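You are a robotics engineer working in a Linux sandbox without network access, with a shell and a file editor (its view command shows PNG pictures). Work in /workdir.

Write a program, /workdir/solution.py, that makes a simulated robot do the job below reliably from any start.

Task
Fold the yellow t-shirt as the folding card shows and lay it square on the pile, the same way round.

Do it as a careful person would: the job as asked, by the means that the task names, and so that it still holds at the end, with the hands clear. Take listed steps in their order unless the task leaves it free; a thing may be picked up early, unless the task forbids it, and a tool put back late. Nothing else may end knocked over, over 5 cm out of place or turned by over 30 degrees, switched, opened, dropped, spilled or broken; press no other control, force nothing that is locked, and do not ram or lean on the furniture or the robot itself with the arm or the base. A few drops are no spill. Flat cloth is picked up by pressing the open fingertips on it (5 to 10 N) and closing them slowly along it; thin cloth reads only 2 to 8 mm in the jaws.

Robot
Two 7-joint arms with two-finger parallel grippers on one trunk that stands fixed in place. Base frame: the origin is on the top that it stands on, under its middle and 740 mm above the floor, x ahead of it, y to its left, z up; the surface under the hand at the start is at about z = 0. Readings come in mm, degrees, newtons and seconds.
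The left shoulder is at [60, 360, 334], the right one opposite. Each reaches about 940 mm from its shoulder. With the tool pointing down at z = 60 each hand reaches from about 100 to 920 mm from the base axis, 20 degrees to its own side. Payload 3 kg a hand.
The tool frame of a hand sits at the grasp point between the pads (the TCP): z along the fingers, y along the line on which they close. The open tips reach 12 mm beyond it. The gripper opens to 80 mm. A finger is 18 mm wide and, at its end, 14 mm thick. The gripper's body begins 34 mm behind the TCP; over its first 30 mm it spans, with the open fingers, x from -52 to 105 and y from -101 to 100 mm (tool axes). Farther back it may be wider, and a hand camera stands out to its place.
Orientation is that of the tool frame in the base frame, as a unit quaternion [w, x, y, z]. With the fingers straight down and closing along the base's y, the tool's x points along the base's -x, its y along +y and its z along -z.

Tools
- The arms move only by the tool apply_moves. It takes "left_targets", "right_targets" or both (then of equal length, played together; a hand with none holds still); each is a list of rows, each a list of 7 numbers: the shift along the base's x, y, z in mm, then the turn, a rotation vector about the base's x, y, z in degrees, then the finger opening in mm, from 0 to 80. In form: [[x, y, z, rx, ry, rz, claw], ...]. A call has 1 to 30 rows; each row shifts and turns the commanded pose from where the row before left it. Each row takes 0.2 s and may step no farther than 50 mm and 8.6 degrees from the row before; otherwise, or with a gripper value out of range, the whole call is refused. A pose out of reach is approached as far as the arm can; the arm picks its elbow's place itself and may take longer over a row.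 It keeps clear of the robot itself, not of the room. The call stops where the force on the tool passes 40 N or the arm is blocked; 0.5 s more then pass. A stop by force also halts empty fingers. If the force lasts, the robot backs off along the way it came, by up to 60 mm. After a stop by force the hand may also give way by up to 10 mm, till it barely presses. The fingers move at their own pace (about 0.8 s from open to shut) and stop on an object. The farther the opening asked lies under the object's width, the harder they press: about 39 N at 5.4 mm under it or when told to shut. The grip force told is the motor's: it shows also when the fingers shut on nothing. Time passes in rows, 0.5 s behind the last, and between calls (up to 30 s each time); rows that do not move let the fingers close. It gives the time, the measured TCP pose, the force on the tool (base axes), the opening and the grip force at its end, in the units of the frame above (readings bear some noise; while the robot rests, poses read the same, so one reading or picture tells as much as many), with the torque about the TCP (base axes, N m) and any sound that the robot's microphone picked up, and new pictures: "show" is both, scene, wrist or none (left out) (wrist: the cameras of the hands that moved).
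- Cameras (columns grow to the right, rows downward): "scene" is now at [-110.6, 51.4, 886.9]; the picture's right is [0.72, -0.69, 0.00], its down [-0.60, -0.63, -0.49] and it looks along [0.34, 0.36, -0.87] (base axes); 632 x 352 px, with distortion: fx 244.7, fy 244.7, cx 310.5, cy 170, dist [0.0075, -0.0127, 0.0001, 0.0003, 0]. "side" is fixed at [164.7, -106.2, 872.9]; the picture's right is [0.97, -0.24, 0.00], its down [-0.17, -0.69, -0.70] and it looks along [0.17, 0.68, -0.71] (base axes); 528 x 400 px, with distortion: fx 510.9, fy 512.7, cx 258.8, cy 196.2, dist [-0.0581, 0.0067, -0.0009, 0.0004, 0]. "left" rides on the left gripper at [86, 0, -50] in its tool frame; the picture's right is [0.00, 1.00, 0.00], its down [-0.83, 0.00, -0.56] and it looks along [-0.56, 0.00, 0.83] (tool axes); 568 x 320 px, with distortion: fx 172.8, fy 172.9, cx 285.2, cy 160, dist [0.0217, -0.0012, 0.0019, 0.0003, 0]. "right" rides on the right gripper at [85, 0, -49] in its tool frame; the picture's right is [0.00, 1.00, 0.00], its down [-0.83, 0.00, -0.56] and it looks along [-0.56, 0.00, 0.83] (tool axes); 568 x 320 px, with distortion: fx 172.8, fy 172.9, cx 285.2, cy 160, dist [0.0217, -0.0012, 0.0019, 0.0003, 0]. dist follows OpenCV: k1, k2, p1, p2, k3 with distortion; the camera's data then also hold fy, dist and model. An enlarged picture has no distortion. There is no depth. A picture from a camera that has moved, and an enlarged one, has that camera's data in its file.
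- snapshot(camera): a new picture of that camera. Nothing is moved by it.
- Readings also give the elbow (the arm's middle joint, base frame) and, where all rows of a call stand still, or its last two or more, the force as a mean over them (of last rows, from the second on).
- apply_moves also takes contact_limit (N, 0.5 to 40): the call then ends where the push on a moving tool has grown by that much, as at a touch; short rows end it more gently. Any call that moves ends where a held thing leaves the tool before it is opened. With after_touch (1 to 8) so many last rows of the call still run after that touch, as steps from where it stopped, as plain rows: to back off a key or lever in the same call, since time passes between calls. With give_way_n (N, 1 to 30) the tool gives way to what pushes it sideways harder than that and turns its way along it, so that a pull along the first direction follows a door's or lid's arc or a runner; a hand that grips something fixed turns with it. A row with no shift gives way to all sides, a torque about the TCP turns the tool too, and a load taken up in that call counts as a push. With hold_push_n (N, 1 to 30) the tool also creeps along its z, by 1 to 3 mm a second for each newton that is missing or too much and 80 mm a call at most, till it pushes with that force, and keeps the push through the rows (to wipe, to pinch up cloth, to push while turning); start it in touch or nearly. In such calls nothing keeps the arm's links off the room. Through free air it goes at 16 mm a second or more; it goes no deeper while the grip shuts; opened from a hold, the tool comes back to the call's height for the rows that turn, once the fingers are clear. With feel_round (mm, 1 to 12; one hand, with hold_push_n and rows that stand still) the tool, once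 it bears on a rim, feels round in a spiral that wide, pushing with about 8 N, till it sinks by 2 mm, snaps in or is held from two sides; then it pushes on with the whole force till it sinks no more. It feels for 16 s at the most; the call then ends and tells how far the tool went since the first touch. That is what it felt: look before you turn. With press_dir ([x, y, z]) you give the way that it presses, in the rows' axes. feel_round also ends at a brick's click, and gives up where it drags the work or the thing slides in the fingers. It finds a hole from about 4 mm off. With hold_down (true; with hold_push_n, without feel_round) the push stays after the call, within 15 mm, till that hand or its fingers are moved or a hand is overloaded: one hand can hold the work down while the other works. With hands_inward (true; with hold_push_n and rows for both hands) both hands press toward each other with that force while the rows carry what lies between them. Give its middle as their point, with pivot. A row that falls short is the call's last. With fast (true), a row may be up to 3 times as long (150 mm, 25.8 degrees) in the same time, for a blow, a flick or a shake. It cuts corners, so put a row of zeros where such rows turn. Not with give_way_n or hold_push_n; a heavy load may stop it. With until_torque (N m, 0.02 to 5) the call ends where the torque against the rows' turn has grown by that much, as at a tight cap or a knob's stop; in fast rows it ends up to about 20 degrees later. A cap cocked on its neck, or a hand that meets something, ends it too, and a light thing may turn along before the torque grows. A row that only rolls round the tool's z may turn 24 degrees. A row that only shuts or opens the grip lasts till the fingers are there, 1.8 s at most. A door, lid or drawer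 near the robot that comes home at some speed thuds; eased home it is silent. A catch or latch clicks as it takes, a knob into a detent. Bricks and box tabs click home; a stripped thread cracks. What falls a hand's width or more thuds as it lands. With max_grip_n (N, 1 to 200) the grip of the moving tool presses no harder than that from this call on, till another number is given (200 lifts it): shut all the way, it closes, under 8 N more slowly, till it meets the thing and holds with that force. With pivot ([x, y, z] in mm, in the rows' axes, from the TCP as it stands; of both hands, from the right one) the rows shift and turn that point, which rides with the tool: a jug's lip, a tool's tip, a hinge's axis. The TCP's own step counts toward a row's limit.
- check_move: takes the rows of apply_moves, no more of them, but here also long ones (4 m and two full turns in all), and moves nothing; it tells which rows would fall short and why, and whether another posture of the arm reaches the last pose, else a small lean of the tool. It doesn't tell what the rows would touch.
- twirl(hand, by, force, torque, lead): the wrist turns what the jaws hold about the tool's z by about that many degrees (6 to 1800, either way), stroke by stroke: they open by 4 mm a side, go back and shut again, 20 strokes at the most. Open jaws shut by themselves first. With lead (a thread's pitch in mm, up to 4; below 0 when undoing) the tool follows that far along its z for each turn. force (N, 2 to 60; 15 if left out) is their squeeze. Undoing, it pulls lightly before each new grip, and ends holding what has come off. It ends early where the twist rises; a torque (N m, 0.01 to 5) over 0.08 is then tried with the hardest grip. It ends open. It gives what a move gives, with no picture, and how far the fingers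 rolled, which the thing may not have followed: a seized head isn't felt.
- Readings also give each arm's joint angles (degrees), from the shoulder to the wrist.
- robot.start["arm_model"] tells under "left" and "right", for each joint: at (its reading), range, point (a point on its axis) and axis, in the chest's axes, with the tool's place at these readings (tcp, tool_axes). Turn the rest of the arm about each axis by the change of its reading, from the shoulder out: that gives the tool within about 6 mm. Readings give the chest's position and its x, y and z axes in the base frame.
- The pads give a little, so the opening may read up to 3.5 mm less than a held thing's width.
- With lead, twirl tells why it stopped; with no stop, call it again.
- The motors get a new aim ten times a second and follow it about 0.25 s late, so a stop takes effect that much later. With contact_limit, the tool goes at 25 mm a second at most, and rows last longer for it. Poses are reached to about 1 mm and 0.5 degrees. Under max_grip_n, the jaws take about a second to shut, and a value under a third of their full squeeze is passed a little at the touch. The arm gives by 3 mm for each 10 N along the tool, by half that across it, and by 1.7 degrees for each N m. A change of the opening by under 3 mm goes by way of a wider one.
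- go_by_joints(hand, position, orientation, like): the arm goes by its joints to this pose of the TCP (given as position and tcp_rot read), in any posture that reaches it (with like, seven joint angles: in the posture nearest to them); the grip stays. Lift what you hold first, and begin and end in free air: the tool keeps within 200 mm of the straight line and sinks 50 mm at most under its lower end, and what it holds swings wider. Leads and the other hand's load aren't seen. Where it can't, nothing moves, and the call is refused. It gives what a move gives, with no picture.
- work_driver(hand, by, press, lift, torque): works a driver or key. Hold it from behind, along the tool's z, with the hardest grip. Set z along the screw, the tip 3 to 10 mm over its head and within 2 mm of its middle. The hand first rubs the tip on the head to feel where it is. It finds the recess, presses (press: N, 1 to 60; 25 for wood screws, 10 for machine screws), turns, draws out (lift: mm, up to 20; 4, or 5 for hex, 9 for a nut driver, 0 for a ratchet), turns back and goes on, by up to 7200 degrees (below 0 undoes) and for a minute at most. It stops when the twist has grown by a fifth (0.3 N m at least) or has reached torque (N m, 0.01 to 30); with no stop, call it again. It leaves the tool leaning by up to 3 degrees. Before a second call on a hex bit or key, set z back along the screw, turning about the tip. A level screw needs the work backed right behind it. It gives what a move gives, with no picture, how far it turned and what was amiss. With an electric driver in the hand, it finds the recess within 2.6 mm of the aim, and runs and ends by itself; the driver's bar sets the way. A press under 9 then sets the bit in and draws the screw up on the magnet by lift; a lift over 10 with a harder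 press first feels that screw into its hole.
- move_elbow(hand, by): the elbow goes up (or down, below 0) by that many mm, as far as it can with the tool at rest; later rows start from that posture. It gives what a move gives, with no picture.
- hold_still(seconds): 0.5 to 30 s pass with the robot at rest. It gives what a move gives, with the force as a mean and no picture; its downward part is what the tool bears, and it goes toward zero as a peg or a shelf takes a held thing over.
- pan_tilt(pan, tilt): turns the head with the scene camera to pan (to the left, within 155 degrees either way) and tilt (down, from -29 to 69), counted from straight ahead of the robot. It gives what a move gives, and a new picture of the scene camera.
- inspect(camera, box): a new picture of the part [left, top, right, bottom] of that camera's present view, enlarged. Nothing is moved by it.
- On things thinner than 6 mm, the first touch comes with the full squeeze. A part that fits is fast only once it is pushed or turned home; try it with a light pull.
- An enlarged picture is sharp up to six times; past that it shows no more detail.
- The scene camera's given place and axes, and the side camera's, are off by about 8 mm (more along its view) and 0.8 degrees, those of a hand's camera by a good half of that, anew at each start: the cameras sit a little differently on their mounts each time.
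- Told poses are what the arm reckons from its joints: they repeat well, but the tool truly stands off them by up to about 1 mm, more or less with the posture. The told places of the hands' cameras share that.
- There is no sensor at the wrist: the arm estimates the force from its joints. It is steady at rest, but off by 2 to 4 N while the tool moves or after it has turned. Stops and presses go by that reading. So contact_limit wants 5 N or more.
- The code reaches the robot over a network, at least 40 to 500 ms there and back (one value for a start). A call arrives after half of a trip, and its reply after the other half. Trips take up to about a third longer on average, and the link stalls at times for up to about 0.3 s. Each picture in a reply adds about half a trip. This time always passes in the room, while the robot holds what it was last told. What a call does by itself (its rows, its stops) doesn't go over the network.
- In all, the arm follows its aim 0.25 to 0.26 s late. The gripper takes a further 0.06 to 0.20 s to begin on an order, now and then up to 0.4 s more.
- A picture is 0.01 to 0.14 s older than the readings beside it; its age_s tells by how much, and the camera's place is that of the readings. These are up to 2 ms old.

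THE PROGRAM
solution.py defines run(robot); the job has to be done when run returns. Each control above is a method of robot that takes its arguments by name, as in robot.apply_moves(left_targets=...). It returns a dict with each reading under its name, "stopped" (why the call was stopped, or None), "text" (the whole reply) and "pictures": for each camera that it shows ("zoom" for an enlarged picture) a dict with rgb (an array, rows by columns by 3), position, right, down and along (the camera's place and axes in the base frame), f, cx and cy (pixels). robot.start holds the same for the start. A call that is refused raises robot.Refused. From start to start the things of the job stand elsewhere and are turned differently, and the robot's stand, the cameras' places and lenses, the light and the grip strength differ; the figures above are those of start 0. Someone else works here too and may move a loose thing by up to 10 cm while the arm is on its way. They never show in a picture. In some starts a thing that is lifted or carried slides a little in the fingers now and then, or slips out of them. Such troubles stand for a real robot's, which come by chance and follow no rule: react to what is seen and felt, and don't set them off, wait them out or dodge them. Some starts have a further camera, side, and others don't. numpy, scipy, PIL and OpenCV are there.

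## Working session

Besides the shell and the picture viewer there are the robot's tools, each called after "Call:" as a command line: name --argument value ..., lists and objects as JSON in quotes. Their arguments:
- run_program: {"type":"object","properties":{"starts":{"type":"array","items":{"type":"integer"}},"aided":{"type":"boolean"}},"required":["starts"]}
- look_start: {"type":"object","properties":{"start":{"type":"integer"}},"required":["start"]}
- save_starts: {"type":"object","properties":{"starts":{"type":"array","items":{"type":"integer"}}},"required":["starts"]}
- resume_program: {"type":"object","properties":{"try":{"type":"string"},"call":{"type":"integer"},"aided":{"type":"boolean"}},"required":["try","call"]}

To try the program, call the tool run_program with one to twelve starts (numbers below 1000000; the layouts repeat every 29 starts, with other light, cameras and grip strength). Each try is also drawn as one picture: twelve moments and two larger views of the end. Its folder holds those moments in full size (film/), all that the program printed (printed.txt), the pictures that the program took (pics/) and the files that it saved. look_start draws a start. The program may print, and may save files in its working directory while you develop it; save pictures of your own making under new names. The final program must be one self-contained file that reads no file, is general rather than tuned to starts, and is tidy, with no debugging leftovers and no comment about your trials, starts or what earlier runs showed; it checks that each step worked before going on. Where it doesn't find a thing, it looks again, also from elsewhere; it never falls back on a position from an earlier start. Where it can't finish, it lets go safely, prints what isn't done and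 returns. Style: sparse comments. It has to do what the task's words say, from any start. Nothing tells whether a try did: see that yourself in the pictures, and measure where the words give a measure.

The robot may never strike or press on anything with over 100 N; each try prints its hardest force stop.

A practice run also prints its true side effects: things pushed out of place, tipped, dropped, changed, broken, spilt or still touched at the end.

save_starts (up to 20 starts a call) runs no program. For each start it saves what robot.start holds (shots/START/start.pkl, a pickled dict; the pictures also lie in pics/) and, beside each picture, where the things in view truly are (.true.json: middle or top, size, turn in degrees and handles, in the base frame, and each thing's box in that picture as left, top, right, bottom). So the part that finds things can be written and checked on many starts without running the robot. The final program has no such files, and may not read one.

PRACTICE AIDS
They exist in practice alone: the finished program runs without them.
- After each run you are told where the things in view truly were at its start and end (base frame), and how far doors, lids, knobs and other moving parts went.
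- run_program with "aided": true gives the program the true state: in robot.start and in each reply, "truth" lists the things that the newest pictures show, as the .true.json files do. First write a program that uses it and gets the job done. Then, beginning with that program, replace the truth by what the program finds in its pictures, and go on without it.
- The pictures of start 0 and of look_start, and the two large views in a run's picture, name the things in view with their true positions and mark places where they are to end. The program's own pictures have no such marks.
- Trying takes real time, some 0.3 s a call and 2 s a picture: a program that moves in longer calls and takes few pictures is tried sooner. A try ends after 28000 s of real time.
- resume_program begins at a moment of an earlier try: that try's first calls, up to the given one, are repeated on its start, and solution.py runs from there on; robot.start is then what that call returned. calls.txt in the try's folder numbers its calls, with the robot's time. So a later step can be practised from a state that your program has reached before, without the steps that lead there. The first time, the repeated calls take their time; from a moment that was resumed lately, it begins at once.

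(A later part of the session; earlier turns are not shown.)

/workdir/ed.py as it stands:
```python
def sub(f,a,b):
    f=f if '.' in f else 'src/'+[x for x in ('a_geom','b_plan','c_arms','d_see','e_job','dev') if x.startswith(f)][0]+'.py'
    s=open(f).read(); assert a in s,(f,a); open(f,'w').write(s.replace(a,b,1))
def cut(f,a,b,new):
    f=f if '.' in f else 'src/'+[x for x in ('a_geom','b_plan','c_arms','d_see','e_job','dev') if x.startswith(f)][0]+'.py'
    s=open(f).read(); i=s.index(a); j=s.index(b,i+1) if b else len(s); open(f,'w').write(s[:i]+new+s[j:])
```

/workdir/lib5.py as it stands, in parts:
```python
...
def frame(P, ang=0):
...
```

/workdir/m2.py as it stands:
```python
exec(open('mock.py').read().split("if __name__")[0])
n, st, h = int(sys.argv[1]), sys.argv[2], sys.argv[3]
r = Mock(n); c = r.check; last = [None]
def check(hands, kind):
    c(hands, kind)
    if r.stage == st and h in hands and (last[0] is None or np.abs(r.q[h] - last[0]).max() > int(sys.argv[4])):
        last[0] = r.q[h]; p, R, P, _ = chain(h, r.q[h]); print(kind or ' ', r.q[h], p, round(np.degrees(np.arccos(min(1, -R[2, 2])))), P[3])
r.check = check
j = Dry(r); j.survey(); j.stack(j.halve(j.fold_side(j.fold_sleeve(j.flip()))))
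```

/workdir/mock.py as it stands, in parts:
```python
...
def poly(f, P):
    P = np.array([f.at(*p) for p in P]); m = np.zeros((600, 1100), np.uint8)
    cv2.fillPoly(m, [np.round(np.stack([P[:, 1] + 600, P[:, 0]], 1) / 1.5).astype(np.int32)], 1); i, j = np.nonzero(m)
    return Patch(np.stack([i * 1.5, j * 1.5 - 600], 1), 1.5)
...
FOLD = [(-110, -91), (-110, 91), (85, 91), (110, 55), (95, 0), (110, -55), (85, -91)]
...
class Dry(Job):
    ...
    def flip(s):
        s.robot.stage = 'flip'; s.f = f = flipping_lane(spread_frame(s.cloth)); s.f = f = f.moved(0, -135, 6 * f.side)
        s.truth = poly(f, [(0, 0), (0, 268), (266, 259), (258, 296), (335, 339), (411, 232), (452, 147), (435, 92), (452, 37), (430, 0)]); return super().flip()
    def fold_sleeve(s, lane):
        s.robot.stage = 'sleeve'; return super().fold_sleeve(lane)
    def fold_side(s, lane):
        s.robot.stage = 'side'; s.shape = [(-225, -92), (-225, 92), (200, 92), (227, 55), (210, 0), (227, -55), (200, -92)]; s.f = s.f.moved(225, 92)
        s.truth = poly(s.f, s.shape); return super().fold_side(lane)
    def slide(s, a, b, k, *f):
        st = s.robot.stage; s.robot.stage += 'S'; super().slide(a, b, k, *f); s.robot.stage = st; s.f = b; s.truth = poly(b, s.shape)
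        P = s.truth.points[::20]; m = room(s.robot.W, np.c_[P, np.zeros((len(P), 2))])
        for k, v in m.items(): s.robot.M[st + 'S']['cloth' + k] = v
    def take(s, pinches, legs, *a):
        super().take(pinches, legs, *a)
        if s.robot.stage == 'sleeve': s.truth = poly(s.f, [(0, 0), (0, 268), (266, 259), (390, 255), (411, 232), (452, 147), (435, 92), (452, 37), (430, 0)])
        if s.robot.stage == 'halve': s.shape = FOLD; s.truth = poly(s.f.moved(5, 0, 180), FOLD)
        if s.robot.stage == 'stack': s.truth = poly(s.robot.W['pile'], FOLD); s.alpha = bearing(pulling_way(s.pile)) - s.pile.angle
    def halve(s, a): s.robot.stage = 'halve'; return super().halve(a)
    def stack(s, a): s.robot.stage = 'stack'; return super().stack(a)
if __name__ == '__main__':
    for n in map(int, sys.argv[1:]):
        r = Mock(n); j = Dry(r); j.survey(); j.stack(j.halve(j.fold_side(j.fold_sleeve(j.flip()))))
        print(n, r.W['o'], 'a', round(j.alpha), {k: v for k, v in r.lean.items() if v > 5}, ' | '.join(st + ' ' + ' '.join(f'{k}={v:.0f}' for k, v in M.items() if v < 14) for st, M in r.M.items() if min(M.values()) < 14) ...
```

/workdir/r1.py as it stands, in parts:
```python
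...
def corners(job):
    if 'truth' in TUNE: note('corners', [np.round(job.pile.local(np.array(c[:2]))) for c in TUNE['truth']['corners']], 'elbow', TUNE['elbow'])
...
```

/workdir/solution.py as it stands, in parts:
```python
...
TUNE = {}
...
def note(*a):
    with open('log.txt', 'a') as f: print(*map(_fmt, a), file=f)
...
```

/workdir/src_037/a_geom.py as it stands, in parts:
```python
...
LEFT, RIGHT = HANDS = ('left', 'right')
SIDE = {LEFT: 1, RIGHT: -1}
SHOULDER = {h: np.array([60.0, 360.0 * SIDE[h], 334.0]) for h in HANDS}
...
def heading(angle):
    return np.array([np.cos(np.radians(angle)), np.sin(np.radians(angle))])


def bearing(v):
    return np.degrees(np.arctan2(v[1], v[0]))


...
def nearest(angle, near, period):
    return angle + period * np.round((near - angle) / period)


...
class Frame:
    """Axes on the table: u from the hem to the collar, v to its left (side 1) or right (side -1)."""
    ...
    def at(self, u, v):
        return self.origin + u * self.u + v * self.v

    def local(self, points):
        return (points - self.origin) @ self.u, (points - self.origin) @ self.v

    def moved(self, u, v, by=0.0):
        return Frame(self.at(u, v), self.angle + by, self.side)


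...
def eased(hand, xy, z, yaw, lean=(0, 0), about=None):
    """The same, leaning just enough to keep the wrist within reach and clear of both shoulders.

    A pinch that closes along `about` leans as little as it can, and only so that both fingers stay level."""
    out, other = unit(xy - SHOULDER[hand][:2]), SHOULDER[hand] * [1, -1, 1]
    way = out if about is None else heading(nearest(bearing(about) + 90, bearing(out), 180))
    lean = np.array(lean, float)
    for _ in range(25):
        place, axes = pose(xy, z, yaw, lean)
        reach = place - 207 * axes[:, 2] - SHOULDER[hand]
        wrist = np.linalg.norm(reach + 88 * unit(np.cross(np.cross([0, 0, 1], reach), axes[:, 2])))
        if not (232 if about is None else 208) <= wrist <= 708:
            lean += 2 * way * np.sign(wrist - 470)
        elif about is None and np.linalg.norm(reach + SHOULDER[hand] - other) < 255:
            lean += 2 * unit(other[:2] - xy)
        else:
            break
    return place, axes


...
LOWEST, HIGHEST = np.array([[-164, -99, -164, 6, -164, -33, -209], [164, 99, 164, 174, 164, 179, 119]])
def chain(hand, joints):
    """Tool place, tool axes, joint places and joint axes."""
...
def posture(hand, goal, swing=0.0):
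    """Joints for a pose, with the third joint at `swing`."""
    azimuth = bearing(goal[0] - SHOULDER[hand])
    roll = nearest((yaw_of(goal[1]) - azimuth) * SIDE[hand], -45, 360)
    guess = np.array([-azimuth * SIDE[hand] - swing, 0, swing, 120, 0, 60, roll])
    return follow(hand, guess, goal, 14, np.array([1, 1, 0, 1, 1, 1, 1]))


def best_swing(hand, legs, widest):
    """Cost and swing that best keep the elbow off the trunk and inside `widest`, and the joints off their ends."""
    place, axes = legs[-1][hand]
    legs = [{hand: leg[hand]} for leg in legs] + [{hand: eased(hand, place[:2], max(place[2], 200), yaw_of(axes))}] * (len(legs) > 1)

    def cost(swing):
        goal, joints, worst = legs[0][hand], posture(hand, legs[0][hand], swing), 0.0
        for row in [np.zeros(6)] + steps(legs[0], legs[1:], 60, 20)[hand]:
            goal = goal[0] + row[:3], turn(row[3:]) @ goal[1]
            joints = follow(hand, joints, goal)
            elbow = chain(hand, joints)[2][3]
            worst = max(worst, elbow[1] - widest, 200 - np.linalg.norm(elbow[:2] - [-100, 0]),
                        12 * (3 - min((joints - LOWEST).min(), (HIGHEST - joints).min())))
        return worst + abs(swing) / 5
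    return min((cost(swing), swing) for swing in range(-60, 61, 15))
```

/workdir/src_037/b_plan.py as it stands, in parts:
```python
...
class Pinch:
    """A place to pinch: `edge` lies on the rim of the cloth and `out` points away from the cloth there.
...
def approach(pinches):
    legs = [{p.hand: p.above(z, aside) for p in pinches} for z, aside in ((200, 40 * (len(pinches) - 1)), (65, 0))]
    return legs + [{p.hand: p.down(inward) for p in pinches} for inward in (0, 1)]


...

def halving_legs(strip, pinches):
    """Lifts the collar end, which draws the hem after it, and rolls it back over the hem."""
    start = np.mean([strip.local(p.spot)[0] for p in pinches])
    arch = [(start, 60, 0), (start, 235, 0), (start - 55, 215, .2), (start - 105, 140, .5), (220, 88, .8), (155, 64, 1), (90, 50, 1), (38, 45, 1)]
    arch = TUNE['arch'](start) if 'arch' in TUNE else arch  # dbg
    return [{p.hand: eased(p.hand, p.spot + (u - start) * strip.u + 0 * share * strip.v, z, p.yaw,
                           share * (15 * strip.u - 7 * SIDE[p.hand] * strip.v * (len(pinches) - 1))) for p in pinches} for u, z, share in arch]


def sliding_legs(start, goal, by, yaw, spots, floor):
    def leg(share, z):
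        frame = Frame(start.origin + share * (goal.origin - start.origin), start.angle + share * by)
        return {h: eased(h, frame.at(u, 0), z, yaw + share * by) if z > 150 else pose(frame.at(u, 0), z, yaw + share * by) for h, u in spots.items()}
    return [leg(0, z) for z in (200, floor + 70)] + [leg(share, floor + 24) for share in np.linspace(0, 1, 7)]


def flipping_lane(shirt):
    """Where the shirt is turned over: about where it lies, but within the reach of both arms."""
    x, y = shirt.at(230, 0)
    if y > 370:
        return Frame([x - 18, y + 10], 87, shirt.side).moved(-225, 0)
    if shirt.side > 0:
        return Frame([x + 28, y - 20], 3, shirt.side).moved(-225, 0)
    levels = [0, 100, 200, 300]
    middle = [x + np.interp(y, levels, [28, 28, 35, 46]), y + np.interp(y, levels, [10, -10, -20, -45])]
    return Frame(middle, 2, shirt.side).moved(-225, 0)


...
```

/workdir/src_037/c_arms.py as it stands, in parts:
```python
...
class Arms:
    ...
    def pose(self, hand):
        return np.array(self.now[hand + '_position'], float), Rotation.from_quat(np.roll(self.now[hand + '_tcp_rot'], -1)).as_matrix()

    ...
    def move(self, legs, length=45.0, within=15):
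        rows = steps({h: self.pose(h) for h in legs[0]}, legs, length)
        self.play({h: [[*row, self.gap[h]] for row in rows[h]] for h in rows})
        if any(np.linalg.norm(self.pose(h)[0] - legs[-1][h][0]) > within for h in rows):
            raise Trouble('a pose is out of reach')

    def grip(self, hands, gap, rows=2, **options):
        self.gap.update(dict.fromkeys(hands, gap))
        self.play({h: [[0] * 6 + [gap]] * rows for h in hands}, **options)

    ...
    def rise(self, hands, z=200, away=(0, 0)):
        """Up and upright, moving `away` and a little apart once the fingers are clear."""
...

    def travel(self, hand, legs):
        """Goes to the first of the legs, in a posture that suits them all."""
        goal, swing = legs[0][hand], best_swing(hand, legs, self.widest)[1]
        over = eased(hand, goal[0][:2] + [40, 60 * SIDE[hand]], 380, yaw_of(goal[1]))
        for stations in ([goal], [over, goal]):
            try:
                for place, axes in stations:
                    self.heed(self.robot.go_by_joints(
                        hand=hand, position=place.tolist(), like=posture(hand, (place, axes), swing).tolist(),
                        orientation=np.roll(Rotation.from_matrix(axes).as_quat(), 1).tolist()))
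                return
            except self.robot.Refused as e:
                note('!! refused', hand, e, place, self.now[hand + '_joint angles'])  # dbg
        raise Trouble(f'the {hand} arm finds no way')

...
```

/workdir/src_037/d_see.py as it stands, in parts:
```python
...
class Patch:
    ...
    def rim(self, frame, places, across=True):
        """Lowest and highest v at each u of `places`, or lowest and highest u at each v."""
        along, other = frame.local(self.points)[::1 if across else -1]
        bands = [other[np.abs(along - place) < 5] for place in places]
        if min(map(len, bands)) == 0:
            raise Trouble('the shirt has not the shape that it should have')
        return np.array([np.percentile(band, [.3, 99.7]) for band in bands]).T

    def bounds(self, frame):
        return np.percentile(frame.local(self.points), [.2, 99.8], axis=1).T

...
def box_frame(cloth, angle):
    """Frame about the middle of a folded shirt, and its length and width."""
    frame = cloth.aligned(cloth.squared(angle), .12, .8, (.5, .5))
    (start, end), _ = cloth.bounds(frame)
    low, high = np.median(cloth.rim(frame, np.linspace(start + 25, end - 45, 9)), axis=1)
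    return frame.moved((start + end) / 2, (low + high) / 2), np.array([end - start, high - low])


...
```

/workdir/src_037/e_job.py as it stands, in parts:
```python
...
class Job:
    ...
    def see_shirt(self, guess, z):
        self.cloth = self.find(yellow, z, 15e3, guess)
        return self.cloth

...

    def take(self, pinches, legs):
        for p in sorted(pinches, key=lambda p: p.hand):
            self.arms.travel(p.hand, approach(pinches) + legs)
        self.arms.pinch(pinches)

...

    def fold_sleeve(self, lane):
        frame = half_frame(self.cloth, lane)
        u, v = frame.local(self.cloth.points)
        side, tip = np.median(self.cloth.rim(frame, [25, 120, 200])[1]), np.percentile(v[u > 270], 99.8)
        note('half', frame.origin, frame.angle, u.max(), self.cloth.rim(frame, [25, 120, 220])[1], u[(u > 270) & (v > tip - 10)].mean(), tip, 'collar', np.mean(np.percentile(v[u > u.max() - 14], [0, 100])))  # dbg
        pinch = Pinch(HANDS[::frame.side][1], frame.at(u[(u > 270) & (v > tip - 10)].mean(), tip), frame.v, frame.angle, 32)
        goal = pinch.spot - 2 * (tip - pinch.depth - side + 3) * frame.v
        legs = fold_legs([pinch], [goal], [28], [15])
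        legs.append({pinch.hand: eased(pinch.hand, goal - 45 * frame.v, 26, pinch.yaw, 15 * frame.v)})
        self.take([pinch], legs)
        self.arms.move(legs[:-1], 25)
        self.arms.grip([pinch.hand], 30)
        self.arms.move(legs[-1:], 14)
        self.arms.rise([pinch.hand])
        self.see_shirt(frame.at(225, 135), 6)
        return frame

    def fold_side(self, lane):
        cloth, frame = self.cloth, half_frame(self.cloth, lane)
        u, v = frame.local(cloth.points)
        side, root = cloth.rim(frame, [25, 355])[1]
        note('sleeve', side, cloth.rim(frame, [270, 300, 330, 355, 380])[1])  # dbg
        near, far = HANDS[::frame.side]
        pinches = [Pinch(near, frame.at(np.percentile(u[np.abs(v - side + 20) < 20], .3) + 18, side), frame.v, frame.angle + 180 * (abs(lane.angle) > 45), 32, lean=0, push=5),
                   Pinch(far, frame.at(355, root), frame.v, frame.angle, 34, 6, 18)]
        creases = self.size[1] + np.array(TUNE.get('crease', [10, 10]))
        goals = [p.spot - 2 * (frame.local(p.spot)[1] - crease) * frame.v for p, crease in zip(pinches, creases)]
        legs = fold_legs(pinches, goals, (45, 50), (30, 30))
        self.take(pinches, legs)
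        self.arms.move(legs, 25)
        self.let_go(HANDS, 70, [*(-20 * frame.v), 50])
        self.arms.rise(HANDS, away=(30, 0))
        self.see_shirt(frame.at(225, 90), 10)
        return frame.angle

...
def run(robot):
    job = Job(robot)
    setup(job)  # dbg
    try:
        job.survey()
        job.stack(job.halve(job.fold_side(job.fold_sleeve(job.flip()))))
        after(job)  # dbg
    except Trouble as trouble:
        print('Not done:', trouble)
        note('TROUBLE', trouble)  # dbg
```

View /workdir/pics/s.png

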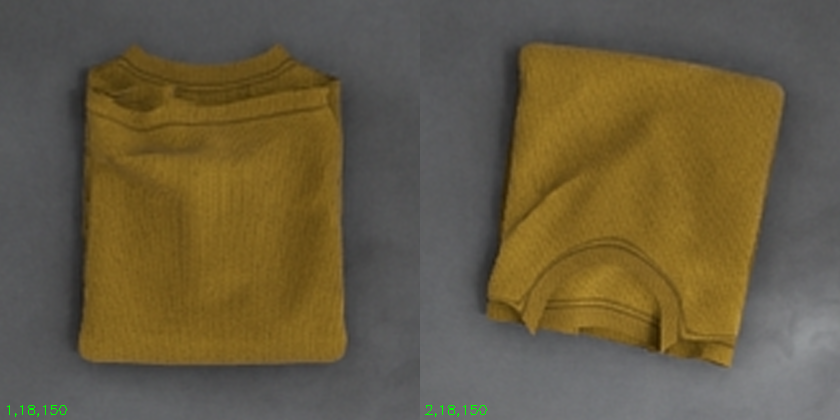

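```bash
cd /workdir && cat off.py; cat > t3.py <<'E'
exec(open('off.py').read())
for xy in ((253,180),(253,270),(264,345),(280,345)):
  for yaw in (-90,):
    for sw in (-120,-105,-90,-75,-60,-45,-30,0,30,45,60,75,90,105,120):
        g=pose(xy,16,yaw); q=posture(LEFT,g,sw); p,R,P,_=chain(LEFT,q)
        if np.linalg.norm(p-g[0])<2: print(xy,sw,np.round(q),np.round(P[3]), 'ok' if np.all((q>LOWEST)&(q<HIGHEST)) else '')
E
python t3.py
```

```text
import sys, json, glob
exec(open('src/a_geom.py').read())
np.set_printoptions(precision=0, suppress=True, linewidth=200)
def spheres(h, q):
    p, R, P, A = chain(h, q); L = []
    seg = lambda a, b, r, n: [L.append([*(a + (b - a) * t), r]) for t in np.linspace(0, 1, n)]
    seg(P[0], P[2] - unit(P[2] - P[0]) * 80, 68, 4); seg(P[3], P[3], 72, 1)
    k = P[4] - A[4] * np.sign(A[4] @ (P[4] - P[3])) * 270
    seg(k, P[4], 62, 5); z = R[:, 2]
    seg(P[6] - 120 * z, P[6] - 30 * z, 52, 3)
    seg(p - 64 * z - 72 * R[:, 1], p - 64 * z + 72 * R[:, 1], 30, 5); seg(p - 62 * z + 78 * R[:, 0], p - 62 * z + 30 * R[:, 0], 27, 2)
    return np.array(L)
BASES = {h: np.array([[*SHOULDER[h][:2], z, r] for z, r in ((0, 85), (50, 80), (100, 76), (150, 72), (200, 70), (250, 80), (300, 90))]) for h in HANDS}
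POLE = np.array([[-45, 0, 0, 160], [-45, 0, 100, 130], [-45, 0, 200, 90]] + [[-100, 0, z, 45] for z in range(250, 900, 50)])
def dist(A, B): return (np.linalg.norm(A[:, None, :3] - B[None, :, :3], axis=2) - A[:, None, 3] - B[None, :, 3]).min()
def tent(Sp, c, yaw, L, W, Hh):
    f = Frame(c, yaw); u, v = f.local(Sp[:, :2]); n = unit(np.array([Hh, W / 2]))
    a = np.abs(u) - L / 2; b = np.maximum((np.abs(v) - W / 2) * n[0] + Sp[:, 2] * n[1], Sp[:, 2] - Hh)
    return (np.where((a > 0) & (b > 0), np.hypot(a, b), np.maximum(a, b)) - Sp[:, 3]).min()
def cuboid(Sp, c, yaw, L, W, Hh):
    u, v = Frame(c, yaw).local(Sp[:, :2]); d = np.stack([np.abs(u) - L / 2, np.abs(v) - W / 2, Sp[:, 2] - Hh], 1)
    return (np.linalg.norm(np.maximum(d, 0), axis=1) + np.minimum(d.max(1), 0) - Sp[:, 3]).min()
def layout(s):
    th = {}
    for f in glob.glob(f'shots/{s}/pics/*.true.json'):
        for t in json.load(open(f))['things']: th[t['name']] = t
    k = np.array(th['yellow t-shirt']['own_corners'])[:, :2]; fan = np.array(th['exhaust fan']['centre'][:2]); o = fan + [-350, 410]
    W = dict(o=o, shirt=Frame((k[0] + k[1]) / 2, bearing(k[0] - k[1]) - 90))
    c = th.get('folding card'); W['card'] = (c['centre'][:2], c['yaw']) if c else (o + [650, 420], -90)
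    p = th.get('folded red t-shirt'); W['pile'] = Frame(p['centre'][:2], p['yaw'] + 90) if p else Frame(*{0: ((272, 780), 0), 7: ((262, 836), 0), 5: ((328, 364), 0), 24: ((315, 370), 0), 17: ((275, 230), 0), 26: ((275, 245), 0)}[s])
    return W
def room(W, Sp):
    o = W['o']
    return dict(fan=cuboid(Sp, o + [350, -410], 0, 210, 210, 85), leaf=tent(Sp, o + [689, -500], 90, 420, 193, 265), card=tent(Sp, *W['card'], 320, 163, 213),
                pile=cuboid(Sp, W['pile'].origin, W['pile'].angle, 229, 189, 42), front=o[0] + 790 - (Sp[:, 0] + Sp[:, 3]).max(), wall=o[1] + 595 - (Sp[:, 1] + Sp[:, 3]).max())
def trace(h, legs, swing, q=None):
    now = legs[0][h]
    if q is None: q = posture(h, now, swing)
    Q = [q]; err = 0
    for r in steps(legs[0], legs[1:], 45, 15)[h]:
        now = now[0] + r[:3], turn(r[3:]) @ now[1]; q = follow(h, q, now); Q.append(q)
        err = max(err, np.linalg.norm(chain(h, q)[0] - now[0]))
    return np.array(Q), err
def single(W, h, Q, err):
    M = {}; o = LEFT if h == RIGHT else RIGHT
    for i, q in enumerate(Q):
        Sp = spheres(h, q); m = room(W, Sp)
        m.update(pole=dist(Sp[2:], POLE) - 18, own=min(dist(Sp[13:], BASES[h]) - 15, dist(Sp[9:13], BASES[h]) + 20), base=dist(Sp, BASES[o]) - 22, joint=12 * min((q - LOWEST).min(), (HIGHEST - q).min()))
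        for k, v in m.items():
            if v < M.get(h[0] + k, (1e9,))[0]: M[h[0] + k] = (v, i)
    if err > 6: M[h[0] + 'reach'] = (-err, 0)
    return M
def judge(W, legs, swings=(0,), other=None):
    T = {h: [] for h in legs[0]}
    for h in T:
        for s in swings:
            Q, err = trace(h, legs, s); M = single(W, h, Q, err)
            T[h].append((s, [spheres(h, q) for q in Q], M))
    best = None
    if len(T) == 1:
        h, = T; return max(((min(v[0] for v in M.values()), s, M) for s, _, M in T[h]), key=lambda t: min(t[0], 40) - abs(t[1]) * .05)
    for sl, Sl, Ml in T[LEFT]:
        for sr, Sr, Mr in T[RIGHT]:
            d = [dist(a, b) for a, b in zip(Sl, Sr)]; M = {**Ml, **Mr, 'arms': (min(d) - 22, int(np.argmin(d)))}
            sc = sum(min(v[0] - 40, 0) ** 2 for v in M.values()) + abs(sl) + abs(sr)
            if best is None or sc < best[0]: best = sc, min(v[0] for v in M.values()), (sl, sr), M
    return best[1:]
def show(r, lim=35):
    return f"{r[0]:.0f} {r[1]} " + ' '.join(f'{k}={v[0]:.0f}@{v[1]}' for k, v in sorted(r[2].items(), key=lambda t: t[1][0]) if v[0] < lim)
def maxlean(legs): return {h[0]: int(max(np.degrees(np.arccos(min(1, -l[h][1][2, 2]))) for l in legs)) for h in legs[0]}
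(253, 180) -120 [ 173.  -42. -120.  161.   82.  -36. -125.] [310. 321. 541.] 
(253, 180) -60 [ 93.  42. -60. 161. -82. -36.  31.] [117. 114. 541.] 
(253, 180) -45 [ 74.  26. -45. 164. -81. -19.  23.] [169. 191. 591.] ok
(253, 180) -30 [ 60.  19. -30. 170. -55. -12.  -4.] [181. 232. 609.] ok
(253, 180) 0 [ 43.  16.   0. 175.  -0. -11. -47.] [181. 247. 616.] 
(253, 180) 30 [ 26.  19.  30. 170.  55. -12. -90.] [196. 248. 609.] ok
(253, 180) 45 [  12.   26.   45.  164.   81.  -19. -117.] [236. 263. 591.] ok
(253, 180) 60 [  -7.   42.   60.  161.   82.  -36. -125.] [310. 321. 541.] 
(253, 180) 120 [-87. -42. 120. 161. -82. -36.  31.] [117. 114. 541.] 
(253, 270) -120 [ 153.  -41. -120.  173.   68.  -38. -127.] [305. 406. 545.] 
(253, 270) -60 [ 77.  41. -60. 173. -68. -38.  -3.] [183. 143. 545.] 
(253, 270) -45 [ 59.  24. -45. 178. -48. -23. -27.] [203. 232. 598.] 
(253, 270) -30 [ 48.  19. -30. 181. -29. -20. -43.] [206. 261. 609.] 
(253, 270) 0 [ 25.  17.   0. 182.   0. -19. -65.] [213. 288. 613.] 
(253, 270) 30 [  2.  19.  30. 181.  29. -20. -87.] [230. 312. 609.] 
(253, 270) 45 [  -9.   24.   45.  178.   48.  -23. -103.] [250. 332. 598.] 
(253, 270) 60 [ -27.   41.   60.  173.   68.  -38. -127.] [305. 406. 545.] 
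(253, 270) 120 [-103.  -41.  120.  173.  -68.  -38.   -3.] [183. 143. 545.] 
(264, 345) -120 [ 131.  -42. -120.  174.   66.  -40. -146.] [274. 496. 540.] 
(264, 345) -60 [ 57.  42. -60. 174. -66. -40. -25.] [252. 194. 540.] 
(264, 345) -45 [ 39.  25. -45. 180. -46. -25. -50.] [241. 288. 596.] 
(264, 345) -30 [ 27.  20. -30. 182. -28. -21. -65.] [234. 317. 607.] 
(264, 345) 0 [  4.  17.   0. 183.   0. -20. -86.] [231. 347. 612.] 
(264, 345) 30 [ -19.   20.   30.  182.   28.  -21. -106.] [238. 377. 607.] 
(264, 345) 45 [ -31.   25.   45.  180.   46.  -25. -122.] [249. 405. 596.] 
(264, 345) 60 [ -49.   42.   60.  174.   66.  -40. -146.] [274. 496. 540.] 
(264, 345) 120 [-123.  -42.  120.  174.  -66.  -40.  -25.] [252. 194. 540.] 
(280, 345) -120 [ 132.  -41. -120.  171.   70.  -37. -150.] [272. 487. 547.] 
(280, 345) -60 [ 56.  41. -60. 171. -70. -37. -22.] [253. 205. 547.] 
(280, 345) -45 [ 38.  24. -45. 177. -51. -22. -46.] [240. 295. 599.] 
(280, 345) -30 [ 26.  19. -30. 179. -31. -18. -63.] [231. 322. 610.] 
(280, 345) 0 [  4.  16.   0. 181.   0. -17. -86.] [227. 349. 614.] 
(280, 345) 30 [ -18.   19.   30.  179.   31.  -18. -109.] [235. 374. 610.] 
(280, 345) 45 [ -30.   24.   45.  177.   51.  -22. -126.] [247. 400. 599.] 
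(280, 345) 60 [ -48.   41.   60.  171.   70.  -37. -150.] [272. 487. 547.] 
(280, 345) 120 [-124.  -41.  120.  171.  -70.  -37.  -22.] [253. 205. 547.] 
```

```bash
cd /workdir && python - <<'E'
from ed import *
cut('b','def halving_legs','def sliding_legs','''def arch_legs(pinches, way, arch):
    """Carries two pinches side by side through stations of (distance along `way`, height, share of the trailing lean)."""
    apart = 7 * (len(pinches) - 1) * heading(nearest(bearing(way) + 90, 90, 180))
    return [{p.hand: eased(p.hand, p.spot + far * way, z, p.yaw, -share * (15 * way + SIDE[p.hand] * apart)) for p in pinches}
            for far, z, share in arch]


def hem_legs(pinches, way, far):
    return arch_legs(pinches, way, [(10, 55, 0), (70, 115, .1), (150, 160, .3), (far - 140, 148, .6), (far - 70, 95, .9), (far, 50, 1), (far + 40, 45, 1)])


def turning_legs(pinches, way, hanging):
    """Lifts the open end till the packet stands on its fold, and lays it down on its other face."""
    far = hanging + TUNE.get('taut', 45)
    return arch_legs(pinches, way, [(0, 60, 0), (0, 130, 0), (5, hanging + 20, 0), (55, hanging + 5, .2), (.55 * far, .8 * hanging, .5),
                                    (far - 50, 85, .8), (far, 50, 1), (far + 50, 45, 1)])


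''')
cut('e','    def fold_sleeve','    def fold_side','')
sub('e',"""        side, root = cloth.rim(frame, [25, 355])[1]
        note('sleeve', side, cloth.rim(frame, [270, 300, 330, 355, 380])[1])  # dbg
""","""        side, tip = cloth.rim(frame, [25])[1, 0], np.percentile(v[u > 270], 99.8)
        note('half', frame.origin, frame.angle, u.max(), cloth.rim(frame, [25, 120, 220])[1], u[(u > 270) & (v > tip - 10)].mean(), tip, 'collar', np.mean(np.percentile(v[u > u.max() - 14], [0, 100])))  # dbg
""")
E
diff runs/037_start25/solution.py <(cat src/a_geom.py src/b_plan.py src/c_arms.py src/d_see.py src/e_job.py) | grep '^<' | sed -n 1,60p
```

```text
< def halving_legs(strip, pinches):
<     """Lifts the collar end, which draws the hem after it, and rolls it back over the hem."""
<     start = np.mean([strip.local(p.spot)[0] for p in pinches])
<     arch = [(start, 60, 0), (start, 235, 0), (start - 55, 215, .2), (start - 105, 140, .5), (220, 88, .8), (155, 64, 1), (90, 50, 1), (38, 45, 1)]
<     arch = TUNE['arch'](start) if 'arch' in TUNE else arch  # dbg
<     return [{p.hand: eased(p.hand, p.spot + (u - start) * strip.u + 3 * share * strip.v, z, p.yaw,
<                            share * (15 * strip.u - 7 * SIDE[p.hand] * strip.v * (len(pinches) - 1))) for p in pinches} for u, z, share in arch]
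<     angle -= np.interp(angle, [100, 120], [8, 2])
<     depth = 40 + 10 * corner
<     goal, yaw = goal + 20 * way, pinch.yaw + nearest(pile.angle - bundle.angle, 0, 360)
<         note('  press', _, [self.pose(h)[0][2] for h in aim], [self.pose(h)[0][2] - aim[h] for h in aim], [self.now[h + '_contact_force'][2] for h in aim])  # dbg
<         cloth = self.cloth
<         frame = cloth.aligned(lane, .09, .82, (1, 0))
<         start, end = cloth.bounds(frame)[0]
<         frame = frame.moved(start, np.median(cloth.rim(frame, start + np.arange(40, 380, 20))[0]))
<         side, = cloth.rim(frame, [25])[1]
<         tip = np.percentile(v[u > 270], 99.8)
<         note('half', frame.origin, frame.angle, end - start, cloth.rim(frame, [25, 120, 220])[1], u[(u > 270) & (v > tip - 10)].mean(), tip, 'collar', np.mean(np.percentile(v[u > u.max() - 14], [0, 100])))  # dbg
<                    Pinch(far, frame.at(u[(u > 270) & (v > tip - 10)].mean(), tip), frame.v, frame.angle, 36)]
<         creases = self.size[1] + np.array(TUNE.get('crease', [12, 18]))
<         legs = fold_legs(pinches, goals, (45, 55), (30, 40))
<         job.stack(job.halve(job.fold_side(job.flip())))
< TUNE = {}
< def setup(job): pass
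< def after(job): pass
< def _fmt(x):
<     if isinstance(x, np.ndarray): x = x.tolist()
<     if isinstance(x, (list, tuple)): return '[' + ' '.join(map(_fmt, x)) + ']'
<     if isinstance(x, (float, np.floating)): return f'{x:.1f}' if abs(x) < 20 else f'{x:.0f}'
<     return str(x)
< def note(*a):
<     with open('log.txt', 'a') as f: print(*map(_fmt, a), file=f)
< def spy(reply):
<     for t in reply.get('truth', []):
<         if t['name'] == 'yellow t-shirt': note('  top', t['top_z'])
<         if t['name'] == 'yellow t-shirt' and t['top_z'] > 50 and t['lies_open'] < .4: TUNE['truth'] = t
< def resume(robot, error, pile):
<     job = Job(robot); job.error = np.array(error, float); job.arms.gap = {h: robot.start[h + '_finger_gap'] for h in HANDS}
<     job.pile = Frame(pile, 0); return job
< def corners(job):
<     if 'truth' in TUNE: note('corners', [np.round(job.pile.local(np.array(c[:2]))) for c in TUNE['truth']['corners']], 'elbow', TUNE['elbow'])
< def after(job): corners(job)
```

```bash
cd /workdir && python - <<'E'
from ed import *
sub('e',"Pinch(far, frame.at(355, root), frame.v, frame.angle, 34, 6, 18)]","Pinch(far, frame.at(u[(u > 270) & (v > tip - 10)].mean(), tip), frame.v, frame.angle, 36)]")
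sub('e',"TUNE.get('crease', [10, 10])","TUNE.get('crease', [12, 18])")
sub('e',"(45, 50), (30, 30))","(45, 55), (30, 40))")
sub('a',"(232 if about is None else 208)","(232 if about is None else 180)")
cut('e','    def halve','    def stack','''    def corners(self, frame, width, end, **manner):
        """Pinches at the hem's (end 0) or the collar's (end 1) corners, or at the middle where the right arm can't reach."""
        places = {h: (width / 2 - 18) * SIDE[h] for h in HANDS} if abs(frame.angle) < 35 else {LEFT: 0}
        rims = self.cloth.rim(frame, list(places.values()), across=False)[end]
        return [Pinch(h, frame.at(u, v), frame.u * (2 * end - 1), frame.angle - 90 * SIDE[h], **manner) for (h, v), u in zip(places.items(), rims)]

    def carry_over(self, pinches, legs):
        """The fingers open on the last leg and brush the edge flat."""
        hands = [p.hand for p in pinches]
        self.take(pinches, legs)
        self.arms.move(legs[:-1], 22)
        self.arms.grip(hands, 36)
        self.arms.move(legs[-1:], 14, 40)

    def fold_hem(self, angle):
        strip, (length, width) = box_frame(self.cloth, angle)
        note('strip', strip.origin, strip.angle, length, width, np.diff(self.cloth.rim(strip, [-200, -100, 0, 100, 170]), axis=0))  # dbg
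        pinches = self.corners(strip, width, 0, depth=34, spare=6, lean=2, push=6)
        self.carry_over(pinches, hem_legs(pinches, strip.u, length - 2 * 34 - TUNE.get('short', 45)))
        self.arms.rise(HANDS, away=-30 * strip.u)
        self.see_shirt(strip.at(100, 0), 18)
        return strip.angle

    def turn_over(self, angle):
        packet, (length, width) = box_frame(self.cloth, angle)
        note('packet', packet.origin, packet.angle, length, width, np.diff(self.cloth.bounds(packet)).T)  # dbg
        depth = TUNE.get('deep', 54)
        pinches = self.corners(packet, width, 1, depth=depth, spare=8, height=22, lean=TUNE.get('tlean', 5), push=10)
        hanging = length / 2 + np.mean([packet.local(p.spot)[0] for p in pinches])
        self.carry_over(pinches, turning_legs(pinches, -packet.u, hanging))
        self.arms.rise(HANDS, away=60 * packet.u)
        self.see_shirt(packet.at(-100, 0), 18)
        return packet.angle + 180

''')
sub('e',"job.stack(job.halve(job.fold_side(job.fold_sleeve(job.flip()))))","job.stack(job.turn_over(job.fold_hem(job.fold_side(job.flip()))))")
sub('b',"[28, 28, 35, 46]), y + np.interp(y, levels, [10, -10, -20, -45])","[28, 41, 66, 74]), y + np.interp(y, levels, [10, -10, -20, -20])")
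s=open('mock.py').read()
s=s.replace("    def fold_sleeve(s, lane):\n        s.robot.stage = 'sleeve'; return super().fold_sleeve(lane)\n","")
s=s.replace("        if s.robot.stage == 'halve': s.shape = FOLD; s.truth = poly(s.f.moved(5, 0, 180), FOLD)\n","        if s.robot.stage == 'hem': s.f = s.f.moved(108, 0); s.truth = poly(s.f, FOLD)\n        if s.robot.stage == 'turn': s.shape = FOLD; s.truth = poly(s.f.moved(-100, 0, 180), FOLD)\n")
s=s.replace("    def halve(s, a): s.robot.stage = 'halve'; return super().halve(a)\n","    def fold_hem(s, a): s.robot.stage = 'hem'; return super().fold_hem(a)\n    def turn_over(s, a): s.robot.stage = 'turn'; return super().turn_over(a)\n")
s=s.replace("j.stack(j.halve(j.fold_side(j.fold_sleeve(j.flip()))))","j.stack(j.turn_over(j.fold_hem(j.fold_side(j.flip()))))")
open('mock.py','w').write(s)
sub('m2.py',"j.stack(j.halve(j.fold_side(j.fold_sleeve(j.flip()))))","j.stack(j.turn_over(j.fold_hem(j.fold_side(j.flip()))))")
E
nproc; time (echo 1 9 21 6 14 18 19 20 27 28 4 25 2 3 17 26 0 7 | xargs -n1 -P6 python mock.py)
```

```text
2
1 [  0. 300.] a 106 {'turnr': 48, 'stackl': 9} flip armsJ=3 arms=-4 | side lleaf=8 | hem rfrontJ=-0 lfront=-11 | turn lfrontJ=-2 rleafJ=12 rfrontJ=-20 arms=-2 lfront=-2 rleaf=-11 rfront=11
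9 [  0. 300.] a 120 {'turnr': 48, 'stackl': 9} flip armsJ=3 arms=-4 | side lleaf=8 | hem rfrontJ=-0 lfront=-11 | turn lfrontJ=-2 rleafJ=12 rfrontJ=-20 arms=-2 lfront=-2 rleaf=-11 rfront=11
6 [  0. 200.] a 130 {'stackl': 9} flip rpole=14 | hem lfront=-4 rfront=9 | turn lfrontJ=5 rfrontJ=5 lfront=5 | stack lreach=-9
18 [  0. 200.] a 131 {'stackl': 9} flip rpole=14 | hem lfront=-4 rfront=9 | turn lfrontJ=5 rfrontJ=5 lfront=5
21 [  0. 300.] a 140 {'turnr': 48, 'stackl': 9} flip armsJ=3 arms=-4 | side lleaf=8 | hem rfrontJ=-0 lpile=6 lfront=-11 | turn lfrontJ=-2 rleafJ=12 rfrontJ=-20 arms=-2 lfront=-2 rleaf=-11 rfront=11
14 [  0. 200.] a 127 {'stackl': 9} flip rpole=14 | hem lcard=-2 lfront=-4 rfront=9 | turn lfrontJ=5 rfrontJ=5 lcard=-10 lfront=5 | stack lreach=-4
19 [  0. 200.] a 132 {'stackl': 9} flip rpole=14 | hem lfront=-4 rfront=9 | turn lfrontJ=5 rfrontJ=5 lfront=5
20 [  0. 200.] a 138 {'stackl': 9} flip rpole=14 | hem lfront=-4 rfront=9 | turn lfrontJ=5 rfrontJ=5 lfront=5 | stack lreach=-5
27 [  0. 200.] a 137 {'stackl': 9} flip rfan=13 | side lleaf=5 | hem lfront=-12 rfront=-2 | turn lfrontJ=-4 rleafJ=13 rfrontJ=-1 lfront=-4 rfront=7 | stack lreach=-22
28 [  0. 200.] a 140 {'stackl': 9} flip rpole=14 | hem lfront=-4 rfront=9 | turn lfrontJ=5 rfrontJ=5 lfront=5
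25 [  0. 100.] a 140 {'stackl': 9} hem arms=-31 | stack lwall=-6
4 [  0. 100.] a 103 {'stackl': 9} hem arms=-31
0 [  0. 450.] a 132 {'stackl': 9} hem lfan=-5
7 [-50. 450.] a 132 {'stackl': 9} flip rfan=11 | side rleaf=-2 | hem lfan=-30
2 [0. 0.] a 140 {'stackl': 9} hem arms=11 lcard=6 | turn lcard=9 | stack lwall=-18
3 [   0. -100.] a 96 {'hemr': 6, 'stackl': 9} flip lwallJ=12 lpole=-7 rcard=3 lreach=-4 | side lwallJ=3 lpole=4 | hem arms=-2
26 [   0. -100.] a 90 {'hemr': 6, 'stackl': 9} flip lwallJ=12 lpole=-7 rcard=7 lreach=-4 | side lwallJ=3 lpole=4 | hem arms=-2
17 [   0. -100.] a 90 {'hemr': 6, 'stackl': 9} flip lwallJ=12 lpole=-7 lreach=-4 | side lwallJ=3 lpole=4 | hem arms=-2
real	1m2.926s
user	2m2.429s
sys	0m1.931s
```

```bash
cd /workdir && python - <<'E'
from ed import *
sub('b',"[28, 41, 66, 74]), y + np.interp(y, levels, [10, -10, -20, -20])","[28, 35, 44, 64]), y + np.interp(y, levels, [10, -10, -32, -35])")
sub('a',"""        return worst + abs(swing) / 5
    return min((cost(swing), swing) for swing in range(-60, 61, 15))""","""        return worst + abs(swing) / 5
    return min((cost(swing), swing) for swing in range(0 if paired else -60, 61, 5 if paired else 15))""")
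sub('a',"def best_swing(hand, legs, widest):","def best_swing(hand, legs, widest, paired=False):")
sub('c',"def travel(self, hand, legs):","def travel(self, hand, legs, paired=False):")
sub('c',"best_swing(hand, legs, self.widest)[1]","best_swing(hand, legs, self.widest, paired)[1]")
sub('e',"def take(self, pinches, legs):","def take(self, pinches, legs, paired=False):")
sub('e',"self.arms.travel(p.hand, approach(pinches) + legs)","self.arms.travel(p.hand, approach(pinches) + legs, paired)")
sub('e',"""        self.take(pinches, legs)
        self.arms.move(legs[:-1], 22)""","""        self.take(pinches, legs, len(hands) > 1)
        self.arms.move(legs[:-1], 22)""")
sub('b',"(far - 140, 148, .6), (far - 70, 95, .9), (far, 50, 1), (far + 40, 45, 1)]","(far - 140, 148, .6), (far - 70, 95, .8), (far, 50, .7), (far + 40, 45, .4)]")
sub('b',"-share * (15 * way + SIDE[p.hand] * apart))","-15 * share * way - min(1, far / 100) * SIDE[p.hand] * apart)")
sub('e',"""        depth = TUNE.get('deep', 54)
""","""        beyond = np.linalg.norm(packet.at(length / 2, -width / 2) - SHOULDER[RIGHT][:2]) - 800
        if beyond > 0 and abs(packet.angle) < 35:
            nearer = Frame(packet.origin - (beyond + 40) * heading(45), 0)
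            self.slide(packet, nearer, {LEFT: 0})
            packet, (length, width) = box_frame(self.see_shirt(nearer.origin, 18), 0)
            note('nearer', packet.origin, packet.angle, length, width)  # dbg
        depth = TUNE.get('deep', 54)
""")
sub('mock.py',"s.f = s.f.moved(108, 0); s.truth","s.f = s.f.moved(108, 0); s.shape = FOLD; s.truth")
E
time (echo 1 21 6 14 27 25 2 3 | xargs -n1 -P2 python mock.py); python m2.py 1 hem left 8 | head -40
```

```text
21 [  0. 300.] a 140 {'heml': 14, 'stackl': 9} flip armsJ=10 arms=2 | hem armsJ=-11 arms=-35 lpile=-8 lfront=6
1 [  0. 300.] a 106 {'heml': 14, 'stackl': 9} flip armsJ=10 arms=2 | hem armsJ=-11 arms=-35 lfront=6
14 [  0. 200.] a 127 {'heml': 14, 'stackl': 9} flip rpole=14 | hem arms=-45 lcard=12 | turn lcard=6 | stack lreach=-4
6 [  0. 200.] a 130 {'heml': 14, 'stackl': 9} flip rpole=14 | hem arms=-45 | stack lreach=-9
25 [  0. 100.] a 140 {'stackl': 9} hem arms=-25 | stack lwall=-6
27 [  0. 200.] a 137 {'stackl': 9} flip rfan=13 | hem arms=-51 lfront=14 | stack lreach=-22
2 [0. 0.] a 140 {'stackl': 9} hem arms=11 lcard=6 lreach=-12 | turn lcard=9 | stack lwall=-18
3 [   0. -100.] a 96 {'hemr': 6, 'stackl': 9} flip lwallJ=12 lpole=-7 rcard=3 lreach=-4 | side lwallJ=3 lpole=4 | hem arms=-50
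J [  7.   3.   0. 103.   3. 100.   7.] [537. 287. 400.] 25 [156. 348. 646.]
J [  1.  -2.   5. 108.   6.  98.  -6.] [514. 289. 402.] 24 [129. 352. 653.]
J [ -5.  -7.  10. 114.   9.  95. -20.] [492. 290. 400.] 24 [102. 350. 658.]
J [-12. -12.  15. 120.  12.  93. -33.] [470. 290. 394.] 23 [ 75. 341. 660.]
J [-18. -17.  20. 126.  15.  91. -46.] [448. 291. 384.] 23 [ 50. 327. 659.]
J [-24. -22.  25. 132.  18.  89. -60.] [428. 295. 367.] 22 [ 29. 308. 655.]
J [-31. -27.  30. 138.  21.  87. -73.] [409. 302. 346.] 22 [ 12. 283. 648.]
J [-37. -32.  35. 144.  24.  85. -86.] [389. 313. 320.] 21 [ -0. 256. 638.]
J [ -43.  -37.   40.  150.   27.   83. -100.] [369. 331. 291.] 20 [ -6. 225. 624.]
J [ -49.  -42.   45.  156.   31.   81. -113.] [346. 354. 260.] 20 [ -5. 194. 608.]
J [ -56.  -47.   50.  162.   34.   79. -126.] [317. 382. 229.] 20 [  3. 163. 588.]
J [ -62.  -52.   55.  167.   37.   77. -140.] [283. 414. 200.] 20 [ 17. 134. 566.]
  [ -66.  -41.   71.  169.   43.   64. -135.] [283. 394. 133.] 23 [ 56. 158. 591.]
  [ -73.  -34.   82.  168.   44.   57. -132.] [283. 384.  99.] 24 [ 89. 177. 603.]
  [ -86.  -28.   98.  166.   45.   49. -130.] [283. 374.  65.] 26 [131. 195. 607.]
  [ -89.  -23.  101.  169.   53.   39. -136.] [283. 374.  53.] 20 [139. 221. 619.]
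  [-100.  -17.  111.  171.   64.   30. -146.] [283. 374.  41.] 15 [156. 252. 627.]
  [-114.  -17.  125.  170.   83.   26. -165.] [283. 374.  28.] 12 [177. 262. 623.]
  [-121.  -20.  131.  169.  103.   29. -185.] [283. 374.  16.] 14 [195. 255. 612.]
  [-117.  -13.  128.  170.   79.   21. -161.] [294. 373.  34.] 11 [173. 280. 630.]
  [-110.  -10.  119.  171.   51.   21. -136.] [303. 372.  45.] 12 [160. 294. 638.]
  [ -99.  -11.  106.  169.   30.   27. -118.] [313. 372.  55.] 16 [151. 292. 640.]
  [ -80.   -9.   85.  170.   28.   26. -116.] [328. 371.  70.] 13 [134. 305. 647.]
  [ -67.  -12.   74.  169.   35.   28. -122.] [343. 370.  85.] 9 [116. 290. 648.]
  [ -57.  -18.   64.  168.   46.   30. -130.] [373. 368. 115.] 5 [ 87. 267. 646.]
  [ -63.  -17.   66.  159.   36.   38. -123.] [420. 364. 142.] 7 [101. 273. 646.]
  [ -76.   -8.   75.  150.   22.   41. -112.] [467. 361. 156.] 9 [132. 318. 650.]
  [-83.   6.  81. 147.   0.  41. -96.] [481. 360. 152.] 10 [146. 397. 647.]
  [-73.  13.  70. 143.  -9.  43. -89.] [496. 359. 148.] 11 [162. 430. 636.]
  [-60.  24.  57. 135. -21.  45. -81.] [531. 357. 121.] 13 [206. 472. 604.]
  [-51.  33.  50. 126. -26.  48. -77.] [566. 354.  95.] 14 [245. 489. 570.]
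  [-43.  43.  44. 114. -31.  49. -75.] [618. 351.  61.] 13 [288. 494. 526.]
  [-39.  48.  41. 106. -33.  48. -75.] [662. 348.  47.] 10 [310. 491. 498.]
  [-41.  36.  43. 113. -35.  44. -71.] [666. 358. 120.] 0 [274. 471. 554.]
  [-51.  25.  52. 117. -26.  50. -79.] [645. 384. 200.] 0 [222. 459. 600.]
J [-41.  21.  42. 115. -20.  59. -64.] [630. 378. 211.] 8 [225. 428. 608.]
J [-30.  17.  33. 112. -15.  68. -48.] [616. 366. 237.] 14 [219. 399. 617.]
J [-19.  13.  24. 109. -10.  77. -32.] [599. 347. 275.] 18 [207. 376. 625.]
J [ -8.   9.  14. 106.  -4.  86. -16.] [579. 322. 322.] 21 [189. 358. 634.]
J [  3.   5.   5. 104.   1.  95.   0.] [553. 293. 373.] 24 [168. 348. 642.]
real	0m23.660s
user	0m45.603s
sys	0m0.702s
```

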